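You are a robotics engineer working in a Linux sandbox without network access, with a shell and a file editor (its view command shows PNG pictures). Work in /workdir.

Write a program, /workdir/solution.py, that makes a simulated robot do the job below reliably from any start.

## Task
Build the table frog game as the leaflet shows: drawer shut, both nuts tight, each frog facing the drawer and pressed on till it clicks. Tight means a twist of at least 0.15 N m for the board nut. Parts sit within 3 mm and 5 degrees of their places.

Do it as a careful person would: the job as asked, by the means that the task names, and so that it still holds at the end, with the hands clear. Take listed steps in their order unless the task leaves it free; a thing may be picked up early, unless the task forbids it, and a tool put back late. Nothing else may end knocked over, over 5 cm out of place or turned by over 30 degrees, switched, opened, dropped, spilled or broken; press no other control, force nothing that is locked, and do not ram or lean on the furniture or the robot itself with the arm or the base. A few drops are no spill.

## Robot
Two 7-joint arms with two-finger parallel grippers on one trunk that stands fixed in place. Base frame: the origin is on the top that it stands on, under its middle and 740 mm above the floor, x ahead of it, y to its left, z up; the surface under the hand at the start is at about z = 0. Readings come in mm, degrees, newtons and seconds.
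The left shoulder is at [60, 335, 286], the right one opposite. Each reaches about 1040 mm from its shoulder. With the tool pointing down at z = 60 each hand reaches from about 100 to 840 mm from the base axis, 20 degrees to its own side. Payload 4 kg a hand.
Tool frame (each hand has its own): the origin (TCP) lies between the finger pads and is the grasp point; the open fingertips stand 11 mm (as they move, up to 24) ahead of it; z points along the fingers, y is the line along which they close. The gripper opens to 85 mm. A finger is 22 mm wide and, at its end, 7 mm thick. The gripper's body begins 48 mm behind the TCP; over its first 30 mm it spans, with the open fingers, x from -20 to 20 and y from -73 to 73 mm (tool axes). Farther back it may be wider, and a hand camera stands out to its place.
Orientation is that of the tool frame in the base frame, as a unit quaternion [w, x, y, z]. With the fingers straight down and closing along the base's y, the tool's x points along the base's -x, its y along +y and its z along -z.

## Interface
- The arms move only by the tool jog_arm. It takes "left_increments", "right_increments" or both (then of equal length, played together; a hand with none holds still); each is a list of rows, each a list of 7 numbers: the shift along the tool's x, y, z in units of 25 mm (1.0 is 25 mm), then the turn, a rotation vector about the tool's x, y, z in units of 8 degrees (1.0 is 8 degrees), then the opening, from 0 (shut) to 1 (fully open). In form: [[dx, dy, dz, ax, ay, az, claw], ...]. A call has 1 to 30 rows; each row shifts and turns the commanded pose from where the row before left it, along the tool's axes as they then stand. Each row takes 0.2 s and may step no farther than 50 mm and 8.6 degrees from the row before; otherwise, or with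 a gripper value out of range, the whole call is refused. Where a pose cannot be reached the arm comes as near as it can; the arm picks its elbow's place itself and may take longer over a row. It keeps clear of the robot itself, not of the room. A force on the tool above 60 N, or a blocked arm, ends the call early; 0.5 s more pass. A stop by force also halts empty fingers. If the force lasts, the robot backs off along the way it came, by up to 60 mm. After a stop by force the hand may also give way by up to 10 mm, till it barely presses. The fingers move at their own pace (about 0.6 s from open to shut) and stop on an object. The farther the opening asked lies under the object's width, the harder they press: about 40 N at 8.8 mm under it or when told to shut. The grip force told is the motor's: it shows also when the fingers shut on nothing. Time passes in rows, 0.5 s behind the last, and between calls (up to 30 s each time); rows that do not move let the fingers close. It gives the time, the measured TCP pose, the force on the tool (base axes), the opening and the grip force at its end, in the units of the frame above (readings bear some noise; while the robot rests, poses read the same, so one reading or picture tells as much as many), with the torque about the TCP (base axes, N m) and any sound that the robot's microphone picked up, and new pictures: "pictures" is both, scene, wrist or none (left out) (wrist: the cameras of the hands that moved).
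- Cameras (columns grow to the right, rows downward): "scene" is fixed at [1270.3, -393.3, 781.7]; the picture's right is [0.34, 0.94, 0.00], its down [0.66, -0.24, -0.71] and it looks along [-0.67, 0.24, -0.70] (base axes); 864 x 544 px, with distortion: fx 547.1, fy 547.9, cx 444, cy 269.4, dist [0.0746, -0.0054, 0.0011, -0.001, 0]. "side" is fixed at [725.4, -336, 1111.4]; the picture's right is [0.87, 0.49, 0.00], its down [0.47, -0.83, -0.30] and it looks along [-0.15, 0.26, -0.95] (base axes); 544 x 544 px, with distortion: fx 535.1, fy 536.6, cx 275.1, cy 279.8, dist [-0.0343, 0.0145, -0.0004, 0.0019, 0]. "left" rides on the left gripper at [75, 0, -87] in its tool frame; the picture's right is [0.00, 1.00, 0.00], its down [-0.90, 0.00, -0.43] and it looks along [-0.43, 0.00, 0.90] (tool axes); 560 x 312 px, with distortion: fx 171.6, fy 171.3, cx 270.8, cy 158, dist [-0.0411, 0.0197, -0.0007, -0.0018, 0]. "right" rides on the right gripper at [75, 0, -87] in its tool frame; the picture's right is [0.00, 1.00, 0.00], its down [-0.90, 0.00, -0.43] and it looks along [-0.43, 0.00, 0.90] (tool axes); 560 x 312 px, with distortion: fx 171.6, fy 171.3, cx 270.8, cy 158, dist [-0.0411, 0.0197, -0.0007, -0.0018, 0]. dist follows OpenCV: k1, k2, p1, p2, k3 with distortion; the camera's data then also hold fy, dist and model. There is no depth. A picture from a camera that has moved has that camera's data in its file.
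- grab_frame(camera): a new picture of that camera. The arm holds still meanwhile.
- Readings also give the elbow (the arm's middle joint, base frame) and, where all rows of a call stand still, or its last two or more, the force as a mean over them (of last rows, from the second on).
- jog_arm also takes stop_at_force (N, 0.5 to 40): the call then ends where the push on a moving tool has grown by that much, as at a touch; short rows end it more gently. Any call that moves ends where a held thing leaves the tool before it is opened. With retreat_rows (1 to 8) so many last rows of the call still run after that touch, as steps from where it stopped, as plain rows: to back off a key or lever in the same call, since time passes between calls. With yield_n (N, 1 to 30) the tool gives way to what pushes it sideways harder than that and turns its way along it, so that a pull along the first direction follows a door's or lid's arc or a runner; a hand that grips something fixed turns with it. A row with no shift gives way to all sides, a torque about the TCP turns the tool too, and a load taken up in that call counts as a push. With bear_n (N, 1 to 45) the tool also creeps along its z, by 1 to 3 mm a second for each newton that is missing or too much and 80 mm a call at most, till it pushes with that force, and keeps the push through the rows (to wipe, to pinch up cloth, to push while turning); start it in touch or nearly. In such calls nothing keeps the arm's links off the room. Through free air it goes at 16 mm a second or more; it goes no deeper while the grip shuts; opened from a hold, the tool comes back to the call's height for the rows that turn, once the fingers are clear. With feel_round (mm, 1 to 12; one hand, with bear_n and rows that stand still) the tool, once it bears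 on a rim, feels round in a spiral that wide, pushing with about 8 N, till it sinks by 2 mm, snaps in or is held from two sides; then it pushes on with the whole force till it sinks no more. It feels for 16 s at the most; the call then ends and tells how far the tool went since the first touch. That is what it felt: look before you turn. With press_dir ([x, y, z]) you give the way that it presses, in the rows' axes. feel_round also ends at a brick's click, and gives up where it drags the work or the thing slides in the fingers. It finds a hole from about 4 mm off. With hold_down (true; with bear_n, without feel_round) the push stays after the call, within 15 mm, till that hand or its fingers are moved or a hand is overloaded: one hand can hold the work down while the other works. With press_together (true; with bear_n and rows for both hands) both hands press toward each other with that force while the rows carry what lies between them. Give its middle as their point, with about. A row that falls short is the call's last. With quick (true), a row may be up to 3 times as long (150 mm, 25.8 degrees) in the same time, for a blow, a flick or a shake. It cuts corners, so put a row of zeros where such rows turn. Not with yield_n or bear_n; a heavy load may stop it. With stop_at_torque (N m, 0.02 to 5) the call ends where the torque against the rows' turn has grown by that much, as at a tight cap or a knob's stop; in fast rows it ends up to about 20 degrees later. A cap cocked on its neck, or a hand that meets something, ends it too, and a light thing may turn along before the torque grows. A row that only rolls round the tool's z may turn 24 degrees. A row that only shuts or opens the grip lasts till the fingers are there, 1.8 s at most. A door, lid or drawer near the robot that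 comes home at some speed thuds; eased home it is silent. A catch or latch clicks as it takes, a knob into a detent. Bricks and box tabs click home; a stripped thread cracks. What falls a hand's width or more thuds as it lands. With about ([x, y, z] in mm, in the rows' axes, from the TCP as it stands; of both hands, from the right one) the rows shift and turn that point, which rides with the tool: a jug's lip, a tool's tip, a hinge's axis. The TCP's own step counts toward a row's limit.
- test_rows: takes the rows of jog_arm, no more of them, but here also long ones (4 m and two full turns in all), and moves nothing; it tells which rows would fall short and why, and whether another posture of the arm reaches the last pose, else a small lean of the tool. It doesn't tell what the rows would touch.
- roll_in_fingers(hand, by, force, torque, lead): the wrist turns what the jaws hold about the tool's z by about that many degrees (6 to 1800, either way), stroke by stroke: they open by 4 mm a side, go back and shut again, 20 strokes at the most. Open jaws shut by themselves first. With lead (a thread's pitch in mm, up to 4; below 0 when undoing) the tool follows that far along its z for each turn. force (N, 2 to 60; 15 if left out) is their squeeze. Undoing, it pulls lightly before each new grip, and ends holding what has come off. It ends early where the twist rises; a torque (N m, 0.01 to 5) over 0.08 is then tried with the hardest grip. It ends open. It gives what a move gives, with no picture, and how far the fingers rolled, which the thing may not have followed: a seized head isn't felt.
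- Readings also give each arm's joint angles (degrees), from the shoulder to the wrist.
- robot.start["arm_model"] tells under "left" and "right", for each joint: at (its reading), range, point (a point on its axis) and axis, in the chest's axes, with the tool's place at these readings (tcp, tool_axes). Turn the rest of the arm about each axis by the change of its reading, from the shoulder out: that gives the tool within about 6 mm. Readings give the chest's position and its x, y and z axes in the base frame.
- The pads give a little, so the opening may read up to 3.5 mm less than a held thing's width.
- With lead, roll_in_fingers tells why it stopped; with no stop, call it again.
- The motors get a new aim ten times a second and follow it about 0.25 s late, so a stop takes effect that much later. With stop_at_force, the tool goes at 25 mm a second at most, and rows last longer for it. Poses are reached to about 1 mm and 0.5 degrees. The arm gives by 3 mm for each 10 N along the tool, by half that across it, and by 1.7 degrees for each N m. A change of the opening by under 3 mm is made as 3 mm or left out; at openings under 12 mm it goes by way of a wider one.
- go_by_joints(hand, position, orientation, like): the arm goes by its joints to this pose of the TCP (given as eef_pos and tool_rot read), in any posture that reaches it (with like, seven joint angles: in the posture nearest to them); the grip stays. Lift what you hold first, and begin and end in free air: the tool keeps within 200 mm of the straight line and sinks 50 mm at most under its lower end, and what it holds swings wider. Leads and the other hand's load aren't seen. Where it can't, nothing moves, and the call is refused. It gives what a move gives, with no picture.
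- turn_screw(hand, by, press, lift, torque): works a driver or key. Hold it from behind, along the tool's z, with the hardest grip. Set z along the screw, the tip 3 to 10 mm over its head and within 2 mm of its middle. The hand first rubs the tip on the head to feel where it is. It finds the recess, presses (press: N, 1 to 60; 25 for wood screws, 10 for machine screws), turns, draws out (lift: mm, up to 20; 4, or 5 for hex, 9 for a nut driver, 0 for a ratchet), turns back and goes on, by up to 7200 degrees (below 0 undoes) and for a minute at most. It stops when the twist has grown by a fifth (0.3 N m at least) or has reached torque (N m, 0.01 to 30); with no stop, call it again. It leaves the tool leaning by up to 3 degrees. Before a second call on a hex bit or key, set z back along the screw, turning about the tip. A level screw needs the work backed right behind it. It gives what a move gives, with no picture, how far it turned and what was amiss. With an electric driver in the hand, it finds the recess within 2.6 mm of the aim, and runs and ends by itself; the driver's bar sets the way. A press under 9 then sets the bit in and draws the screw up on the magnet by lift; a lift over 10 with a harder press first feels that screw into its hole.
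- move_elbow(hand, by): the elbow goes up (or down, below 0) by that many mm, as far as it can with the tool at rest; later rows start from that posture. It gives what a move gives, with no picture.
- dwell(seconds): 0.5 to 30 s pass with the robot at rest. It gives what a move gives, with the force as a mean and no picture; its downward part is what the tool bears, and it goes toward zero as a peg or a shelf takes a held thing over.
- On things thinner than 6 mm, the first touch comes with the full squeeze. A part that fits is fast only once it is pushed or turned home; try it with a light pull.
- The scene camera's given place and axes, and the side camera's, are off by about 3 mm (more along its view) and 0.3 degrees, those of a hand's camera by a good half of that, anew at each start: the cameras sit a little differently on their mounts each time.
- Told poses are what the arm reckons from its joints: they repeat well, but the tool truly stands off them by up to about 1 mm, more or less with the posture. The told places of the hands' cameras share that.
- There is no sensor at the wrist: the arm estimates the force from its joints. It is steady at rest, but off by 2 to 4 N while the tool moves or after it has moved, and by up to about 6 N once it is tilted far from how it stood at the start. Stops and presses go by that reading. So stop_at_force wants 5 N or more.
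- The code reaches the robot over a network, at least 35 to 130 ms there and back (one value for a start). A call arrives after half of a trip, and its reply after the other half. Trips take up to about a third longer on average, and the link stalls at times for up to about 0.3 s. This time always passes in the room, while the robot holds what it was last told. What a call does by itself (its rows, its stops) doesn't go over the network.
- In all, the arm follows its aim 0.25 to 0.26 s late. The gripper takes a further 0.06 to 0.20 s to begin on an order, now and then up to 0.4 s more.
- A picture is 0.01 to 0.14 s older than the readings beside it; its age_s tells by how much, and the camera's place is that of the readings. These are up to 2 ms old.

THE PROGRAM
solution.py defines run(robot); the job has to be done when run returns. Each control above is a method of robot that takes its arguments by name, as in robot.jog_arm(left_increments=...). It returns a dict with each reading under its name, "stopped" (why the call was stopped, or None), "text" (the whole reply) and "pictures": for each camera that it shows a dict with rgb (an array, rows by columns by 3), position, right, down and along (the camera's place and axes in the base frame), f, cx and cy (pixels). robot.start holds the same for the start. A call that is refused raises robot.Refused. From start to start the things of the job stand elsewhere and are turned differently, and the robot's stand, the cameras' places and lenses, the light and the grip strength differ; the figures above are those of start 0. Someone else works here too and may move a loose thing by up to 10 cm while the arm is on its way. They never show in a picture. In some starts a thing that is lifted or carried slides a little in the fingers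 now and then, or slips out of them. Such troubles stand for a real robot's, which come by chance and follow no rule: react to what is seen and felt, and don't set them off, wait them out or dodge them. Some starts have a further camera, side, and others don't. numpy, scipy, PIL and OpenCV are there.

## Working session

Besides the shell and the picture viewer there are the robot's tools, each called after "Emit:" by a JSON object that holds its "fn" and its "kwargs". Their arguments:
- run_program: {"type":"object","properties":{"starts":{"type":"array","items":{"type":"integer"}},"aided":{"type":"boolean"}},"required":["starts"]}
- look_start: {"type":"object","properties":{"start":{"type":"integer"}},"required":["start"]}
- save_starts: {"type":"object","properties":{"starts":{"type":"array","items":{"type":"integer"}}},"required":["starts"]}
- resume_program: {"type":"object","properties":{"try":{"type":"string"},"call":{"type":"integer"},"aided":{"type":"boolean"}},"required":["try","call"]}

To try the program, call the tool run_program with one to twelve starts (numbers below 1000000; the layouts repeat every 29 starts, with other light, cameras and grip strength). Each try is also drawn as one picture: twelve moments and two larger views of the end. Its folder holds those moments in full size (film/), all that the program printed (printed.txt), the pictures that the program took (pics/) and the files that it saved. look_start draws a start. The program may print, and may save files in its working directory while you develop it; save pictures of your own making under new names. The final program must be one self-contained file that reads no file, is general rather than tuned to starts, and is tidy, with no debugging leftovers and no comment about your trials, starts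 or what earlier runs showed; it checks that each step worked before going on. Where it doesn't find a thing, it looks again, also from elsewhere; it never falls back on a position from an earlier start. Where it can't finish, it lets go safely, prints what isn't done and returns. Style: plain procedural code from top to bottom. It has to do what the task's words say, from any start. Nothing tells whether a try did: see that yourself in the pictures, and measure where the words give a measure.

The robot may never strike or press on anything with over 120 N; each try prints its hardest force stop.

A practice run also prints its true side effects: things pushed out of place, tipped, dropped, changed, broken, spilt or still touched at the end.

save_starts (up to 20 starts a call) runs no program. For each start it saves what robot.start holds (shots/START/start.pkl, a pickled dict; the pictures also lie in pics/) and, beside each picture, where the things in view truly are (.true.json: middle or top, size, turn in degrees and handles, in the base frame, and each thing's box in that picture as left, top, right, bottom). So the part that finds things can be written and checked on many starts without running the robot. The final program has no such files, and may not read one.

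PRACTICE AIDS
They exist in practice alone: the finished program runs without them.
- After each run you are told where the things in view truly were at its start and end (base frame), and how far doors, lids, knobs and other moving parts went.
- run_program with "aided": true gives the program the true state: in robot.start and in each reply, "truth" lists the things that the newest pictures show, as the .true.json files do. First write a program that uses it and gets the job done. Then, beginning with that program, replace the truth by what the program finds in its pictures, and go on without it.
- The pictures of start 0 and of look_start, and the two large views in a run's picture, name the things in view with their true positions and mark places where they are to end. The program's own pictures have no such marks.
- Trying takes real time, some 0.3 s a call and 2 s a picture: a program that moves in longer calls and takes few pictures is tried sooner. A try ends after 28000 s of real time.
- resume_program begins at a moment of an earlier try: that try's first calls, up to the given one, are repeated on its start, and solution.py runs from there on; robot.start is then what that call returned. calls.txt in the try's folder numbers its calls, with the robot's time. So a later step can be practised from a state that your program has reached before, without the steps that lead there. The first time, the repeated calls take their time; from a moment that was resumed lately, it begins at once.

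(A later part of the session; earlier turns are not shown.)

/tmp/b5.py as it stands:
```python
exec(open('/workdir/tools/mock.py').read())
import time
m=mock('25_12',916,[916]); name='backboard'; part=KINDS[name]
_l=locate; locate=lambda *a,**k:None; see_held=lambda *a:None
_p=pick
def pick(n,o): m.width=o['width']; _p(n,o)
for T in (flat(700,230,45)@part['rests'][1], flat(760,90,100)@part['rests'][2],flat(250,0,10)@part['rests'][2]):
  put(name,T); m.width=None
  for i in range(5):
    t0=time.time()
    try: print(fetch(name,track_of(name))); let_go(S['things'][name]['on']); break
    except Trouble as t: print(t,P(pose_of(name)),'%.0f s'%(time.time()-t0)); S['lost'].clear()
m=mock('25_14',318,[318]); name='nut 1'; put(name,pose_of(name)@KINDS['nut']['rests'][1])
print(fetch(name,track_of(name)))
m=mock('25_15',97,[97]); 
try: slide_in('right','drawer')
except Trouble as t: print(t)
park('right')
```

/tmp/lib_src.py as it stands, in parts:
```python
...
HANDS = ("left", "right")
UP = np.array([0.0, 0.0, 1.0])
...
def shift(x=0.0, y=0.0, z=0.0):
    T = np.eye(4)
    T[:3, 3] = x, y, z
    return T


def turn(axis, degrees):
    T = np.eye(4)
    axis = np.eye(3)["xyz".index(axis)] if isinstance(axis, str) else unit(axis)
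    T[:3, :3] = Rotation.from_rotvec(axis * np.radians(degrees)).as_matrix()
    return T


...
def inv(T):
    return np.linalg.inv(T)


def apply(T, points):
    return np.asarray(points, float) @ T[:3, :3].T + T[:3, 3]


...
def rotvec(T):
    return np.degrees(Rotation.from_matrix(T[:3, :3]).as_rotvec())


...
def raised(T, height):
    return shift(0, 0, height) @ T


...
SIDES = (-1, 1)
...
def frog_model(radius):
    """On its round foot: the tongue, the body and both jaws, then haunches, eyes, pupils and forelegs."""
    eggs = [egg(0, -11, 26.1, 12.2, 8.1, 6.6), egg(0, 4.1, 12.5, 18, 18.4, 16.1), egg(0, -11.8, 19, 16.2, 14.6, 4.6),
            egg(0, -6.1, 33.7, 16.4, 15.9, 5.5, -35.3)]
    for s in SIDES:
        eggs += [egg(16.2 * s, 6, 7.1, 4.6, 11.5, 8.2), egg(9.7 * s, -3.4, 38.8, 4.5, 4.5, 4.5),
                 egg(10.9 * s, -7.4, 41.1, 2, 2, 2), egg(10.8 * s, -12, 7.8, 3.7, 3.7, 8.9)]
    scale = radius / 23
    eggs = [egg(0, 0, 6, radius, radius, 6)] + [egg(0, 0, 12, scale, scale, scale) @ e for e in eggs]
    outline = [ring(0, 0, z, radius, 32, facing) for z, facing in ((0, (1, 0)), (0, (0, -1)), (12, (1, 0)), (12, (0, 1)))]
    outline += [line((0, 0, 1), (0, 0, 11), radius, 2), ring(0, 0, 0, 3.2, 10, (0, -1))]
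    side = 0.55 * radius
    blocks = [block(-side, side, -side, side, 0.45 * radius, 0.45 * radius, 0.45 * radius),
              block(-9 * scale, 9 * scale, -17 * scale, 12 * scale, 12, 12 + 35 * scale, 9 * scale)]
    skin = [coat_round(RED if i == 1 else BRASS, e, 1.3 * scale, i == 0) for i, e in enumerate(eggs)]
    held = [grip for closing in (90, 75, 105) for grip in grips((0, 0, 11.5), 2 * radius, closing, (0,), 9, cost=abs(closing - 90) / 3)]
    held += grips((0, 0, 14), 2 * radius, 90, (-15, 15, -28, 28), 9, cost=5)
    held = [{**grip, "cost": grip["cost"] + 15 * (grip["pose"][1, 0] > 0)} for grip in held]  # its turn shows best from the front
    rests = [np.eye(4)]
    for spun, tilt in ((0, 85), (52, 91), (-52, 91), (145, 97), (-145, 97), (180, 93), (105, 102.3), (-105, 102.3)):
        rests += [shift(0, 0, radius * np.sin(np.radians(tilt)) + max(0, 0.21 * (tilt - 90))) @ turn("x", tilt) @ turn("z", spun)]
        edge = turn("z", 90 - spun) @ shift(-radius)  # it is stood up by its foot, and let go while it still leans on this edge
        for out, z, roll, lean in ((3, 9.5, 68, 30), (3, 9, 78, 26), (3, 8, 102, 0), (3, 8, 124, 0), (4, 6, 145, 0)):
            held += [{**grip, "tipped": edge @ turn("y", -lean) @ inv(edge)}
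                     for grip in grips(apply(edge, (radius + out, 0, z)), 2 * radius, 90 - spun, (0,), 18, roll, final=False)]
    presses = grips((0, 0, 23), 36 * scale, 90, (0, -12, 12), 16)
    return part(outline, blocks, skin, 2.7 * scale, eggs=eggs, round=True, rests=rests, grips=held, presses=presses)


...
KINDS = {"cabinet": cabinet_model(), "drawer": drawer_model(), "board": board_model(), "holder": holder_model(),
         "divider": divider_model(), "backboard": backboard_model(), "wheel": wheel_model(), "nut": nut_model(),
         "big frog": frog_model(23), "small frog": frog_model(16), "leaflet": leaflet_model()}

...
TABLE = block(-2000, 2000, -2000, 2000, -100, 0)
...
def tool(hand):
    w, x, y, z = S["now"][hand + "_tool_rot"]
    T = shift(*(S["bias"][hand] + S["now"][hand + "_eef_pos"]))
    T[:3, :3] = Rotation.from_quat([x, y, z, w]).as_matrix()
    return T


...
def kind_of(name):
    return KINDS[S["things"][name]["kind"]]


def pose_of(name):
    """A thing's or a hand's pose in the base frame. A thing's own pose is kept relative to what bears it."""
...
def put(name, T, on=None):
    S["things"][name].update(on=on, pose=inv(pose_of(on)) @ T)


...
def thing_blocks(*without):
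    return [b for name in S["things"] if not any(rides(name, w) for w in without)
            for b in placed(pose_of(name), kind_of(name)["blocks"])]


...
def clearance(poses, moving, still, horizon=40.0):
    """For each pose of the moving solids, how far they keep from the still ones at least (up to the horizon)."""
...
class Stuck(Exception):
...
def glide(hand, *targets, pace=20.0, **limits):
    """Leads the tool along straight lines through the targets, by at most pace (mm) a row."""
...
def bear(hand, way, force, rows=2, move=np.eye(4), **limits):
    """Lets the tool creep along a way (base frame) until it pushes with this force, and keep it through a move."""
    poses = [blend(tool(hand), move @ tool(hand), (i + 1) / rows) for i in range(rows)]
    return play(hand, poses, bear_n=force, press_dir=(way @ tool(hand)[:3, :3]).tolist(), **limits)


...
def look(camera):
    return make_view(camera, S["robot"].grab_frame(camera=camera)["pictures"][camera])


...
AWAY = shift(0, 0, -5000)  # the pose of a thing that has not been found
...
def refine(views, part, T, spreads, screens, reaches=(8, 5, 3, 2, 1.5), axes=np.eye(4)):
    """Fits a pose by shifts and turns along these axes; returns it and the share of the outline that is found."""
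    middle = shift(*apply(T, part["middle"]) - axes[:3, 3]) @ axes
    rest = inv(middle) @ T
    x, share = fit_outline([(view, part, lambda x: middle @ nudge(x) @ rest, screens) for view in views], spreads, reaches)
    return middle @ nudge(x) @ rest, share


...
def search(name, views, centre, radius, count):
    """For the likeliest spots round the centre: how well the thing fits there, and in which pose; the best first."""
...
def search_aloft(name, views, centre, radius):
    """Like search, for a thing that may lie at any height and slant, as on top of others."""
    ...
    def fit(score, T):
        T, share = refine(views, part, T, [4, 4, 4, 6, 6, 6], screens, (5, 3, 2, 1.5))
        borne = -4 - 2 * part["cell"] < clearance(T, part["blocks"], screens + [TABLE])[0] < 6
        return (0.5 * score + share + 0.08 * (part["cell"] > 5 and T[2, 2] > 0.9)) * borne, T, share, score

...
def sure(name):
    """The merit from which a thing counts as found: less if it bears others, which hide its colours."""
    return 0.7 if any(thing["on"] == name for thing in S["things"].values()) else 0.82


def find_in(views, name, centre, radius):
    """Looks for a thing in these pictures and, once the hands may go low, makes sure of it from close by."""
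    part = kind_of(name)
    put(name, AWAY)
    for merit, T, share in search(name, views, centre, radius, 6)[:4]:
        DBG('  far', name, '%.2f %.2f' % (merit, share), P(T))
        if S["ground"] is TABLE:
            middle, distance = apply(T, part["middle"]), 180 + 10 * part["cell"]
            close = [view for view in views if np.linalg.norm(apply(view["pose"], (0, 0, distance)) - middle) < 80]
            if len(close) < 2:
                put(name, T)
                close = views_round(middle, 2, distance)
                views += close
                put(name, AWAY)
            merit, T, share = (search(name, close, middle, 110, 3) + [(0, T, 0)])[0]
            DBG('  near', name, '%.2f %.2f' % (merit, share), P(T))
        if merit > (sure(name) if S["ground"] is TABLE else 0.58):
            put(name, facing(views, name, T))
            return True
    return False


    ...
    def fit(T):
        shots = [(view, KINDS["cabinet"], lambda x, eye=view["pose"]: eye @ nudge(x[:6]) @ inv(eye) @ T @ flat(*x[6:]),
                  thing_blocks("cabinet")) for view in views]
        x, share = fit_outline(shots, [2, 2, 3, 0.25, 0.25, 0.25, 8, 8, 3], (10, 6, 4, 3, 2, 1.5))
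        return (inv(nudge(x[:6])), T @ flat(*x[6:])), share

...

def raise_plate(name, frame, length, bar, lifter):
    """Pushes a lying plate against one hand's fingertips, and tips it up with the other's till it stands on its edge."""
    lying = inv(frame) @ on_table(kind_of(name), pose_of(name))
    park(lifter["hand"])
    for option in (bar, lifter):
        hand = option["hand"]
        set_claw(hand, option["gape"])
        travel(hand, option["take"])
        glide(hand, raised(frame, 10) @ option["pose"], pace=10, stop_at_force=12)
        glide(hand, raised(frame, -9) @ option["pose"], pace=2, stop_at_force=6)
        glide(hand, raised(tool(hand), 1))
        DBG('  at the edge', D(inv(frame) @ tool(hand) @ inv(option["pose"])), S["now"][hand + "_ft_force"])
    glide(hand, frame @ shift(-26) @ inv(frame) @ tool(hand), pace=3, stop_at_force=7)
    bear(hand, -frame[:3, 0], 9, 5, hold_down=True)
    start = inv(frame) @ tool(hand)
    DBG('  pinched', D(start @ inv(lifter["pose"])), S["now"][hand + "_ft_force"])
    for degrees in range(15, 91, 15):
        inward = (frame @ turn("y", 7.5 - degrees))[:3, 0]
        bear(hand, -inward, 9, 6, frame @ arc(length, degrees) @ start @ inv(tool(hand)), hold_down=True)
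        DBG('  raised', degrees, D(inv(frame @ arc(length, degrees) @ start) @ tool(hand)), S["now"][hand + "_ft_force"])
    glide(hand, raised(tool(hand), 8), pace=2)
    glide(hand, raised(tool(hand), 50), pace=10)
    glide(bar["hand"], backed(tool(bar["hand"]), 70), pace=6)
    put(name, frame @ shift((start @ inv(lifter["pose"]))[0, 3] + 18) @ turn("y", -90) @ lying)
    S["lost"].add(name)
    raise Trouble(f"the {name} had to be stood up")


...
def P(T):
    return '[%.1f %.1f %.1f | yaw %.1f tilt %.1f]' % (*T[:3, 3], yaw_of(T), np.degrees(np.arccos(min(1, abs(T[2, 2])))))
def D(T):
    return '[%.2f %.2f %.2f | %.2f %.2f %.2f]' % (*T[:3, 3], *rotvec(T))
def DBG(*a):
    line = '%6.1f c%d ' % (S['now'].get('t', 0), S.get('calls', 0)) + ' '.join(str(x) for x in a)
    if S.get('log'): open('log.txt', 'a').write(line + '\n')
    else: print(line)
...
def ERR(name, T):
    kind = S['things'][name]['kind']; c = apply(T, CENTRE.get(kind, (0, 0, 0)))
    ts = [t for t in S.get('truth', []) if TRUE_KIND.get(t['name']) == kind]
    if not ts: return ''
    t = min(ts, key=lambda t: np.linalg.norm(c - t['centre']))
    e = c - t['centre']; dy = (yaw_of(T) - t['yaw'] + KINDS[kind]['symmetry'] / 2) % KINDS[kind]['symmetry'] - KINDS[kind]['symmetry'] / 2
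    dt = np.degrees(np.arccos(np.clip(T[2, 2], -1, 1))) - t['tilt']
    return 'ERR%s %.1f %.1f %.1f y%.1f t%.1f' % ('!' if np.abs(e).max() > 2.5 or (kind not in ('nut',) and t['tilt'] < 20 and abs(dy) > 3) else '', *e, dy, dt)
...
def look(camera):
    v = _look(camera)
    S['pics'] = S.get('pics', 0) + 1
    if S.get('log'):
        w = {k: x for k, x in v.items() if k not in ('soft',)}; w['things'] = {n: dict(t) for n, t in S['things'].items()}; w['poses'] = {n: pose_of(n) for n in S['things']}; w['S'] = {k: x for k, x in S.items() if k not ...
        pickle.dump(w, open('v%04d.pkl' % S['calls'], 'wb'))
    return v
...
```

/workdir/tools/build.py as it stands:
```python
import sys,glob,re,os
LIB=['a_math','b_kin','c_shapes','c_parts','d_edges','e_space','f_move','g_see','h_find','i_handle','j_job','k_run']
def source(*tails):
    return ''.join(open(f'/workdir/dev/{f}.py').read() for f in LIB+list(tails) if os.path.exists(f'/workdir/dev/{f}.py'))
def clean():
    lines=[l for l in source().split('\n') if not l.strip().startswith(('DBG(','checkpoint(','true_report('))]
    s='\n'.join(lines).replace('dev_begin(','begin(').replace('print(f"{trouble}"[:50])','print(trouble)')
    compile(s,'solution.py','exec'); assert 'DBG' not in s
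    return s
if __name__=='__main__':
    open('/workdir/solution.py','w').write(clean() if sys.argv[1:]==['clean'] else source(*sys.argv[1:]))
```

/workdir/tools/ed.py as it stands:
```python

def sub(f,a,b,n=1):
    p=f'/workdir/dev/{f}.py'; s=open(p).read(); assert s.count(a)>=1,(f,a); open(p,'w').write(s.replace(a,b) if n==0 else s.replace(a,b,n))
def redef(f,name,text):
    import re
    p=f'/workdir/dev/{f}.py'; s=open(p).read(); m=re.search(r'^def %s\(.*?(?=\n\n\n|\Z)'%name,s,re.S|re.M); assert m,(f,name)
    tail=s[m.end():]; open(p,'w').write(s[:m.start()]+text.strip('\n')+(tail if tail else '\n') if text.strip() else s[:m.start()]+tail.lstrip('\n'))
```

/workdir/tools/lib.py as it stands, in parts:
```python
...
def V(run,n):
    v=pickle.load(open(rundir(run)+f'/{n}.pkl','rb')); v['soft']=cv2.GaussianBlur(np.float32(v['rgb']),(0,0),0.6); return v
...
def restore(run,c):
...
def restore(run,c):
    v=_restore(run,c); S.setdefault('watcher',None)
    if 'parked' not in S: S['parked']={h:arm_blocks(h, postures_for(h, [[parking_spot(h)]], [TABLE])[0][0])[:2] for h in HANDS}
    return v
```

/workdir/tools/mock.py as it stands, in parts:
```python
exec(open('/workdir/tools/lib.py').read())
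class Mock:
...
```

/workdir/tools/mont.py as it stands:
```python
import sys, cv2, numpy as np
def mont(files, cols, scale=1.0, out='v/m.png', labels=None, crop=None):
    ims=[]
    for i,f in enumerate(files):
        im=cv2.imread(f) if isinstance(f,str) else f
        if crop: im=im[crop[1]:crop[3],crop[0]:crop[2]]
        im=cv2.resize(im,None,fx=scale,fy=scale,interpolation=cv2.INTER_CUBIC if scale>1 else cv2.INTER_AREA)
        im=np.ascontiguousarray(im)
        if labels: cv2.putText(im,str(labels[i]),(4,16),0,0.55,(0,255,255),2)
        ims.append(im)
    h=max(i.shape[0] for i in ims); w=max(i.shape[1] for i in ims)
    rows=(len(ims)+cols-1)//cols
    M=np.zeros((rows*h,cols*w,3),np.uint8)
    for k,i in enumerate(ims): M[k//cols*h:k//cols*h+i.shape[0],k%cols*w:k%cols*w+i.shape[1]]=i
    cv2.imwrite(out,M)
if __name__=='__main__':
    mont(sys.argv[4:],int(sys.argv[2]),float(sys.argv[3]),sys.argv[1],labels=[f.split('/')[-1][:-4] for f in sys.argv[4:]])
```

```bash
cd /workdir && cat > /tmp/ed3.py <<'EOF'
exec(open('/workdir/tools/ed.py').read())
sub('h_find','''        borne = -4 - 2 * part["cell"] < clearance(T, part["blocks"], screens + [TABLE])[0] < 6
''','''        under = min(clearance(T, part["blocks"], screens)[0], apply(T, part["skin"][:, :3])[:, 2].min())
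        borne = -4 - 2 * part["cell"] < under < 6
''')
sub('c_parts','''    for spun, tilt in ((0, 85), (52, 91), (-52, 91), (145, 97), (-145, 97), (180, 93), (105, 102.3), (-105, 102.3)):
        rests += [shift(0, 0, radius * np.sin(np.radians(tilt)) + max(0, 0.21 * (tilt - 90))) @ turn("x", tilt) @ turn("z", spun)]
        edge = turn("z", 90 - spun) @ shift(-radius)''','''    lying = [(side * s, tilt, up) for side, tilt, up in ((52, 91, 0), (145, 97, 0), (127, 117.6, 3.3), (105, 102.3, 0)) for s in SIDES]
    for side, tilt, up in [(0, 85, 0), (180, 93, 0)] + lying:  # the side that is up, the tilt, the rim's height
        height = radius * np.sin(np.radians(tilt)) + max(0, 0.21 * (tilt - 90)) + up * scale
        rests += [shift(0, 0, height) @ turn("x", tilt) @ turn("z", side)]
        edge = turn("z", 90 - side) @ shift(-radius)''')
sub('c_parts','2 * radius, 90 - spun, (0,), 18, roll','2 * radius, 90 - side, (0,), 18, roll')
sub('h_find','''            DBG('  near', name, '%.2f %.2f' % (merit, share), P(T))
''','''            DBG('  near', name, '%.2f %.2f' % (merit, share), P(T))
            if 0.55 < merit < sure(name) and "table" in S:
                merit, T, share = (search_aloft(name, close, middle, 50 + 12 * part["cell"]) + [(0, T, 0)])[0]
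                merit -= 0.1
                DBG('  aloft', name, '%.2f %.2f' % (merit, share), P(T))
''')
sub('i_handle','''def raise_plate(name, frame, length, bar, lifter):''','''def plumb(name, hand, foot):
    """Shifts the hand that presses on a plate's upper edge till it is seen upright; foot's y runs along its lower edge."""
    part = kind_of(name)
    for _ in range(4):
        views = [look(camera) for camera in HANDS]
        starts = [foot @ shift(off) @ turn("y", lean) @ inv(foot) @ pose_of(name) for off in (0, -6, 6) for lean in range(-12, 13, 4)]
        T, share = max((refine(views, part, start, [4, 6, 1, 0.5, 3, 3], thing_blocks(name), axes=foot) for start in starts),
                       key=lambda fit: fit[1])
        overhang = 2 * apply(T, part["middle"])[2] * np.sin(np.radians(rotvec(inv(foot) @ T @ inv(pose_of(name)) @ foot)[1]))
        DBG('  plumb', '%.2f %.1f' % (share, overhang), D(inv(foot) @ T @ inv(pose_of(name)) @ foot), ERR(name, T))
        if share < 0.5 or abs(overhang) < 2:
            return
        bear(hand, -UP, 9, 5, shift(*-overhang * foot[:3, 0]), hold_down=True)


def raise_plate(name, frame, length, bar, lifter):''')
sub('i_handle','''    glide(hand, raised(tool(hand), 8), pace=2)
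''','''    foot = frame @ shift((start @ inv(lifter["pose"]))[0, 3] + 18)
    put(name, foot @ turn("y", -90) @ lying)
    plumb(name, hand, foot)
    glide(hand, raised(tool(hand), 8), pace=2)
''')
sub('i_handle','''    put(name, frame @ shift((start @ inv(lifter["pose"]))[0, 3] + 18) @ turn("y", -90) @ lying)
''','')
EOF
python3 /tmp/ed3.py; grep -n "pinched\|raised\|raise \|locate backboard\|best backboard" runs/027_start18/log.txt | cut -c1-200 | head -60
cat > /tmp/f3.py <<'EOF'
exec(open('/workdir/tools/lib.py').read())
import time
restore('28_31',633); name='big frog'; put(name,AWAY); part=KINDS[name]
for cs,r in (([623,625,627],170),([629,631,633],82),([668,670,672],82),([658,660],82)):
    vs=[V('28_31','v%04d'%k) for k in cs]; c=np.array([352,-260,20.]); t=time.time()
    print(cs,[('%.2f %.2f'%(m,s),P(T)) for m,T,s in search(name,vs,c,r,3)[:1]],[('%.2f %.2f'%(m,s),P(T)) for m,T,s in search_aloft(name,vs,c,r)[:1]],time.time()-t)
EOF
python3 /tmp/f3.py
```

```text
555:1683.4 c649   locate backboard 0.79 [0.06 -1.16 0.10 | -9.17 -0.07 0.16]  1 ERR -1.0 -0.4 -1.3 y-0.3 t0.3
560:1734.7 c671   best backboard [('1.17 0.93', '[630.2 -24.3 3.1 | yaw -8.5 tilt 89.6]'), ('1.16 0.93', '[630.2 -24.3 3.2 | yaw -8.5 tilt 89.4]')] ERR -0.3 1.0 -0.4 y0.5 t-0.4
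561:1769.6 c679   best backboard [('1.22 0.89', '[631.1 -23.6 4.3 | yaw 171.5 tilt 90.0]'), ('1.18 0.88', '[631.1 -23.6 4.2 | yaw -8.5 tilt 90.0]')] ERR 0.6 1.7 0.3 y-179.5 t-0.0
563:1782.2 c683   locate backboard 0.94 [-0.06 0.32 0.07 | -0.12 0.05 0.03]  2 ERR 0.6 1.8 -0.2 y0.4 t0.1
568:1806.6 c694   locate backboard 0.87 [9.99 0.18 -0.23 | 0.55 -9.79 0.02]  2 ERR 0.5 0.8 0.3 y0.2 t-0.5
570:1815.8 c697   locate backboard 0.70 [-0.14 -0.32 0.16 | -0.30 -0.01 -0.09]  2 ERR 0.4 0.9 0.3 y0.2 t-0.2
571:1815.8 c697 raise [700.8 15.0 0.0 | yaw 91.2 tilt 0.0] 128 right 50 50
575:1852.8 c711   pinched [-26.59 -1.68 -6.03 | -0.05 -0.40 0.23] [0.3, 7.4, -2.0]
576:1854.6 c712   raised 15 [-3.70 0.23 0.49 | 0.16 0.00 -0.01] [0.3, 6.3, -2.2]
577:1856.4 c713   raised 30 [-5.65 0.41 1.66 | 0.00 -0.00 0.00] [0.2, 6.8, -0.3]
578:1858.7 c714   raised 45 [-5.50 1.08 2.36 | -0.09 -0.24 -0.16] [2.1, 6.1, 1.1]
579:1860.7 c715   raised 60 [-4.67 0.65 2.28 | -0.43 -0.09 -0.29] [4.2, 5.9, 4.8]
581:1862.5 c716   raised 75 [1.84 -0.84 1.07 | -0.38 -0.74 0.27] [0.8, -0.7, -0.3]
582:1864.3 c717   raised 90 [2.31 1.07 2.18 | -0.18 0.17 -0.23] [-3.1, 4.6, 5.0]
584:1892.7 c727   locate backboard 0.82 [1.27 16.36 5.46 | -92.35 -0.99 -0.06]  2 ERR 0.9 0.7 -1.2 y-0.2 t2.4
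585:1892.7 c727   locate backboard 0.89 [0.05 1.30 0.54 | 2.39 -0.11 0.60]  2 ERR 0.8 1.2 0.2 y-0.1 t-0.0
587:1903.6 c731   locate backboard 0.92 [-0.26 -0.12 -0.14 | -0.03 0.15 0.04]  2 ERR 0.7 1.1 0.3 y-0.2 t-0.0
588:1903.6 c731 raise [701.8 19.1 0.0 | yaw 91.8 tilt 0.0] 128 right 50 50
593:1940.0 c745   pinched [-27.58 -1.48 -5.09 | -0.16 -0.24 0.33] [1.1, 6.4, -1.9]
594:1941.9 c746   raised 15 [-4.26 -0.18 0.69 | -0.16 -0.00 0.01] [1.7, 6.5, -2.0]
595:1943.7 c747   raised 30 [-5.42 -0.01 2.45 | -0.16 -0.00 0.01] [0.9, 6.7, -1.0]
596:1946.1 c748   raised 45 [-5.73 0.95 3.63 | 0.01 -0.00 0.16] [1.3, 6.5, 0.3]
597:1947.9 c749   raised 60 [-5.85 0.64 2.68 | -0.09 -0.24 -0.16] [0.5, 5.8, 3.5]
599:1949.7 c750   raised 75 [0.72 -0.25 1.24 | -0.13 -0.66 0.25] [1.4, -1.0, -0.6]
600:1951.5 c751   raised 90 [2.93 1.40 2.59 | 0.00 -0.16 -0.00] [-0.9, 6.6, 8.5]
602:1980.0 c761   locate backboard 0.91 [1.73 16.62 4.14 | -90.02 -0.34 -0.04]  2 ERR 0.2 1.1 0.1 y-0.0 t0.0
603:1980.0 c761   locate backboard 0.91 [0.04 -0.03 0.01 | 0.03 -0.01 0.19]  2 ERR 0.2 1.1 0.2 y0.0 t-0.0
605:1990.9 c765   locate backboard 0.70 [-0.21 -0.06 0.05 | -0.01 0.15 0.06]  2 ERR 0.1 1.2 0.2 y-0.1 t0.0
606:1990.9 c765 raise [703.2 22.2 0.0 | yaw 91.9 tilt 0.0] 128 right 50 50
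610:2027.7 c780   pinched [-23.75 -2.57 -6.63 | -0.19 -0.56 -0.05] [0.1, 6.1, -0.2]
611:2029.5 c781   raised 15 [-5.38 0.31 1.44 | -0.01 0.16 -0.16] [1.1, 6.1, -2.5]
612:2031.4 c782   raised 30 [-7.34 0.54 3.31 | 0.00 -0.00 0.00] [1.2, 5.6, -0.8]
613:2033.7 c783   raised 45 [-6.63 0.92 4.43 | -0.25 -0.08 -0.14] [2.8, 5.6, 1.4]
614:2036.0 c784   raised 60 [-5.40 1.53 3.18 | -0.40 -0.42 -0.05] [4.5, 5.7, 4.0]
616:2037.0 c785   raised 75 [24.74 1.52 10.22 | -0.41 -0.57 -0.13] [0.7, -1.1, 1.1]
617:2038.8 c786   raised 90 [-0.38 -0.33 27.05 | -0.25 0.24 0.02] [1.2, 0.1, -0.6]
619:2067.0 c796   locate backboard 0.93 [2.26 -4.82 4.41 | -90.11 -0.64 0.18]  2 ERR 0.3 1.7 0.3 y0.4 t0.1
620:2067.0 c796   locate backboard 0.94 [0.07 0.09 0.01 | 0.09 -0.02 0.21]  2 ERR 0.3 1.7 0.3 y0.4 t0.0
622:2077.9 c800   locate backboard 0.81 [0.67 4.57 -0.89 | -0.05 -0.02 -0.03]  2 ERR! 1.0 0.8 -4.3 y0.4 t0.1
623:2077.9 c800 raise [706.7 6.9 0.0 | yaw 92.4 tilt 0.0] 128 right 50 50
629:2115.0 c814   pinched [-29.55 -0.39 -6.21 | 0.10 -0.48 0.02] [-0.2, 5.1, -1.1]
630:2116.8 c815   raised 15 [-5.44 0.41 0.44 | -0.08 0.08 0.01] [2.8, 5.5, -2.5]
631:2118.6 c816   raised 30 [-6.33 0.15 3.27 | -0.16 -0.00 0.01] [2.5, 6.5, -1.7]
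632:2121.1 c817   raised 45 [-5.65 1.67 1.16 | -0.40 -0.09 0.03] [2.6, 7.0, 2.7]
633:2122.9 c818   raised 60 [-3.14 0.78 3.45 | -0.24 -0.42 -0.06] [3.3, 6.7, 2.4]
634:2124.8 c819   raised 75 [-6.22 -0.41 1.07 | -0.30 -0.49 0.19] [4.4, 2.9, 8.1]
635:2126.6 c820   raised 90 [3.45 -0.18 2.01 | 0.13 0.33 -0.33] [0.9, 7.6, 7.0]
638:2160.5 c833   locate backboard 0.87 [-0.35 18.03 7.20 | -93.71 1.05 -0.15]  2 ERR -0.6 0.2 -0.9 y-0.4 t3.7
639:2160.5 c833   locate backboard 0.91 [-0.29 2.88 0.55 | 3.77 0.10 -0.44]  2 ERR -0.8 0.7 0.4 y-0.4 t-0.1
641:2183.1 c839   locate backboard 0.70 [1.03 0.23 0.90 | 0.10 -0.17 -0.12]  2 ERR 0.0 1.6 0.2 y-0.3 t-0.2
642:2183.1 c839 raise [707.0 10.6 0.0 | yaw 91.7 tilt 0.0] 128 right 50 50
646:2222.8 c853   pinched [-23.99 -2.34 -5.91 | -0.10 -0.48 0.23] [0.8, 4.3, -2.0]
647:2224.6 c854   raised 15 [-3.58 -0.04 1.88 | -0.01 0.17 -0.08] [0.8, 5.7, -2.8]
648:2226.4 c855   raised 30 [-6.80 0.48 2.13 | -0.09 0.09 -0.07] [0.1, 7.5, -0.9]
649:2228.3 c856   raised 45 [-6.58 0.39 3.22 | -0.24 -0.08 0.02] [0.6, 8.2, 0.8]
650:2230.6 c857   raised 60 [-3.96 0.60 3.78 | -0.31 -0.33 0.18] [2.1, 5.6, 3.7]
652:2232.4 c858   raised 75 [-0.16 -0.78 1.98 | -0.22 -0.57 0.18] [1.1, -0.4, -1.6]
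653:2234.2 c859   raised 90 [1.73 0.81 2.57 | -0.16 -0.16 0.01] [-2.5, 2.4, 8.1]
655:2264.6 c869   locate backboard 0.80 [0.26 7.49 -0.47 | 0.04 -0.04 0.59]  2 ERR 1.3 1.1 -0.5 y0.3 t0.1
658:2268.1 c872   locate backboard 0.99 [-0.04 -0.24 0.16 | -0.02 -0.06 0.02]  1 ERR 1.2 0.9 -0.3 y0.3 t0.1
[623, 625, 627] [('1.10 0.73', '[341.9 -244.6 29.4 | yaw 174.2 tilt 62.5]')] [('1.14 0.76', '[341.9 -244.5 29.7 | yaw 169.1 tilt 61.9]')] 8.710679769515991
[629, 631, 633] [('1.09 0.72', '[342.5 -244.7 29.4 | yaw 174.2 tilt 62.4]')] [('1.10 0.75', '[342.5 -244.7 29.5 | yaw 177.5 tilt 62.3]')] 8.36775517463684
[668, 670, 672] [('1.08 0.70', '[342.5 -244.7 29.3 | yaw 175.1 tilt 62.4]')] [('1.04 0.68', '[342.5 -244.7 29.3 | yaw 177.7 tilt 62.3]')] 8.407031059265137
[658, 660] [('1.12 0.74', '[342.3 -244.7 29.5 | yaw 173.7 tilt 62.7]')] [('1.15 0.77', '[342.3 -244.7 29.5 | yaw 173.0 tilt 62.8]')] 5.732165813446045
```

```bash
cd /workdir && cat > dev/c1.py <<'EOF'

SEED = 3
CHANCES = {'nut': 0.25, 'backboard': 0.5, 'wheel': 0.1, 'big frog': 0.05}
EOF
python3 /tmp/b5.py 2>&1 | grep -v "raised\|witness\|aim\|slid" | tail -12 | cut -c1-160; python3 tools/build.py x_dbg c1 x_drop; rm -rf runs/00* runs/01*
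```

```text
2697.0 c916   grasp [0.00 0.00 0.00 | 0.00 0.00 0.00] opening 8.0 of 8 0
right
 859.4 c318 fetch nut 1 24 0 []
 859.4 c318 handover nut 1 ('nut 1', 'right', 162) ('nut 1', 'left', 64)
 859.4 c318 pick nut 1 ('nut 1', 'right', 162) 9 [248.0 -30.8 12.9 | yaw 0.0 tilt 0.0] [248.0 -30.8 25.5 | yaw -150.0 tilt 0.0]
 859.4 c318   grasp [-0.00 0.00 -0.00 | -0.00 -0.00 -0.00] opening 25.5 of 25.5 0
 859.4 c318 pick nut 1 ('nut 1', 'left', 64) 22 [419.3 -131.6 370.2 | yaw 179.9 tilt 86.2] [421.5 -105.7 371.9 | yaw 165.1 tilt 86.2]
 859.4 c318   grasp [0.00 -0.00 0.00 | 0.00 0.00 0.00] opening 25.5 of 25.5 0
 859.4 c318 fetch nut 1 24 1 ['22']
left
 295.9 c97   watch left [74.98 318.57 124.03 | 123.39 -21.94 -11.00]
 295.9 c97   back out 0.9999999999996589 (np.int64(7), np.int64(11)) 3.616303222537212
```

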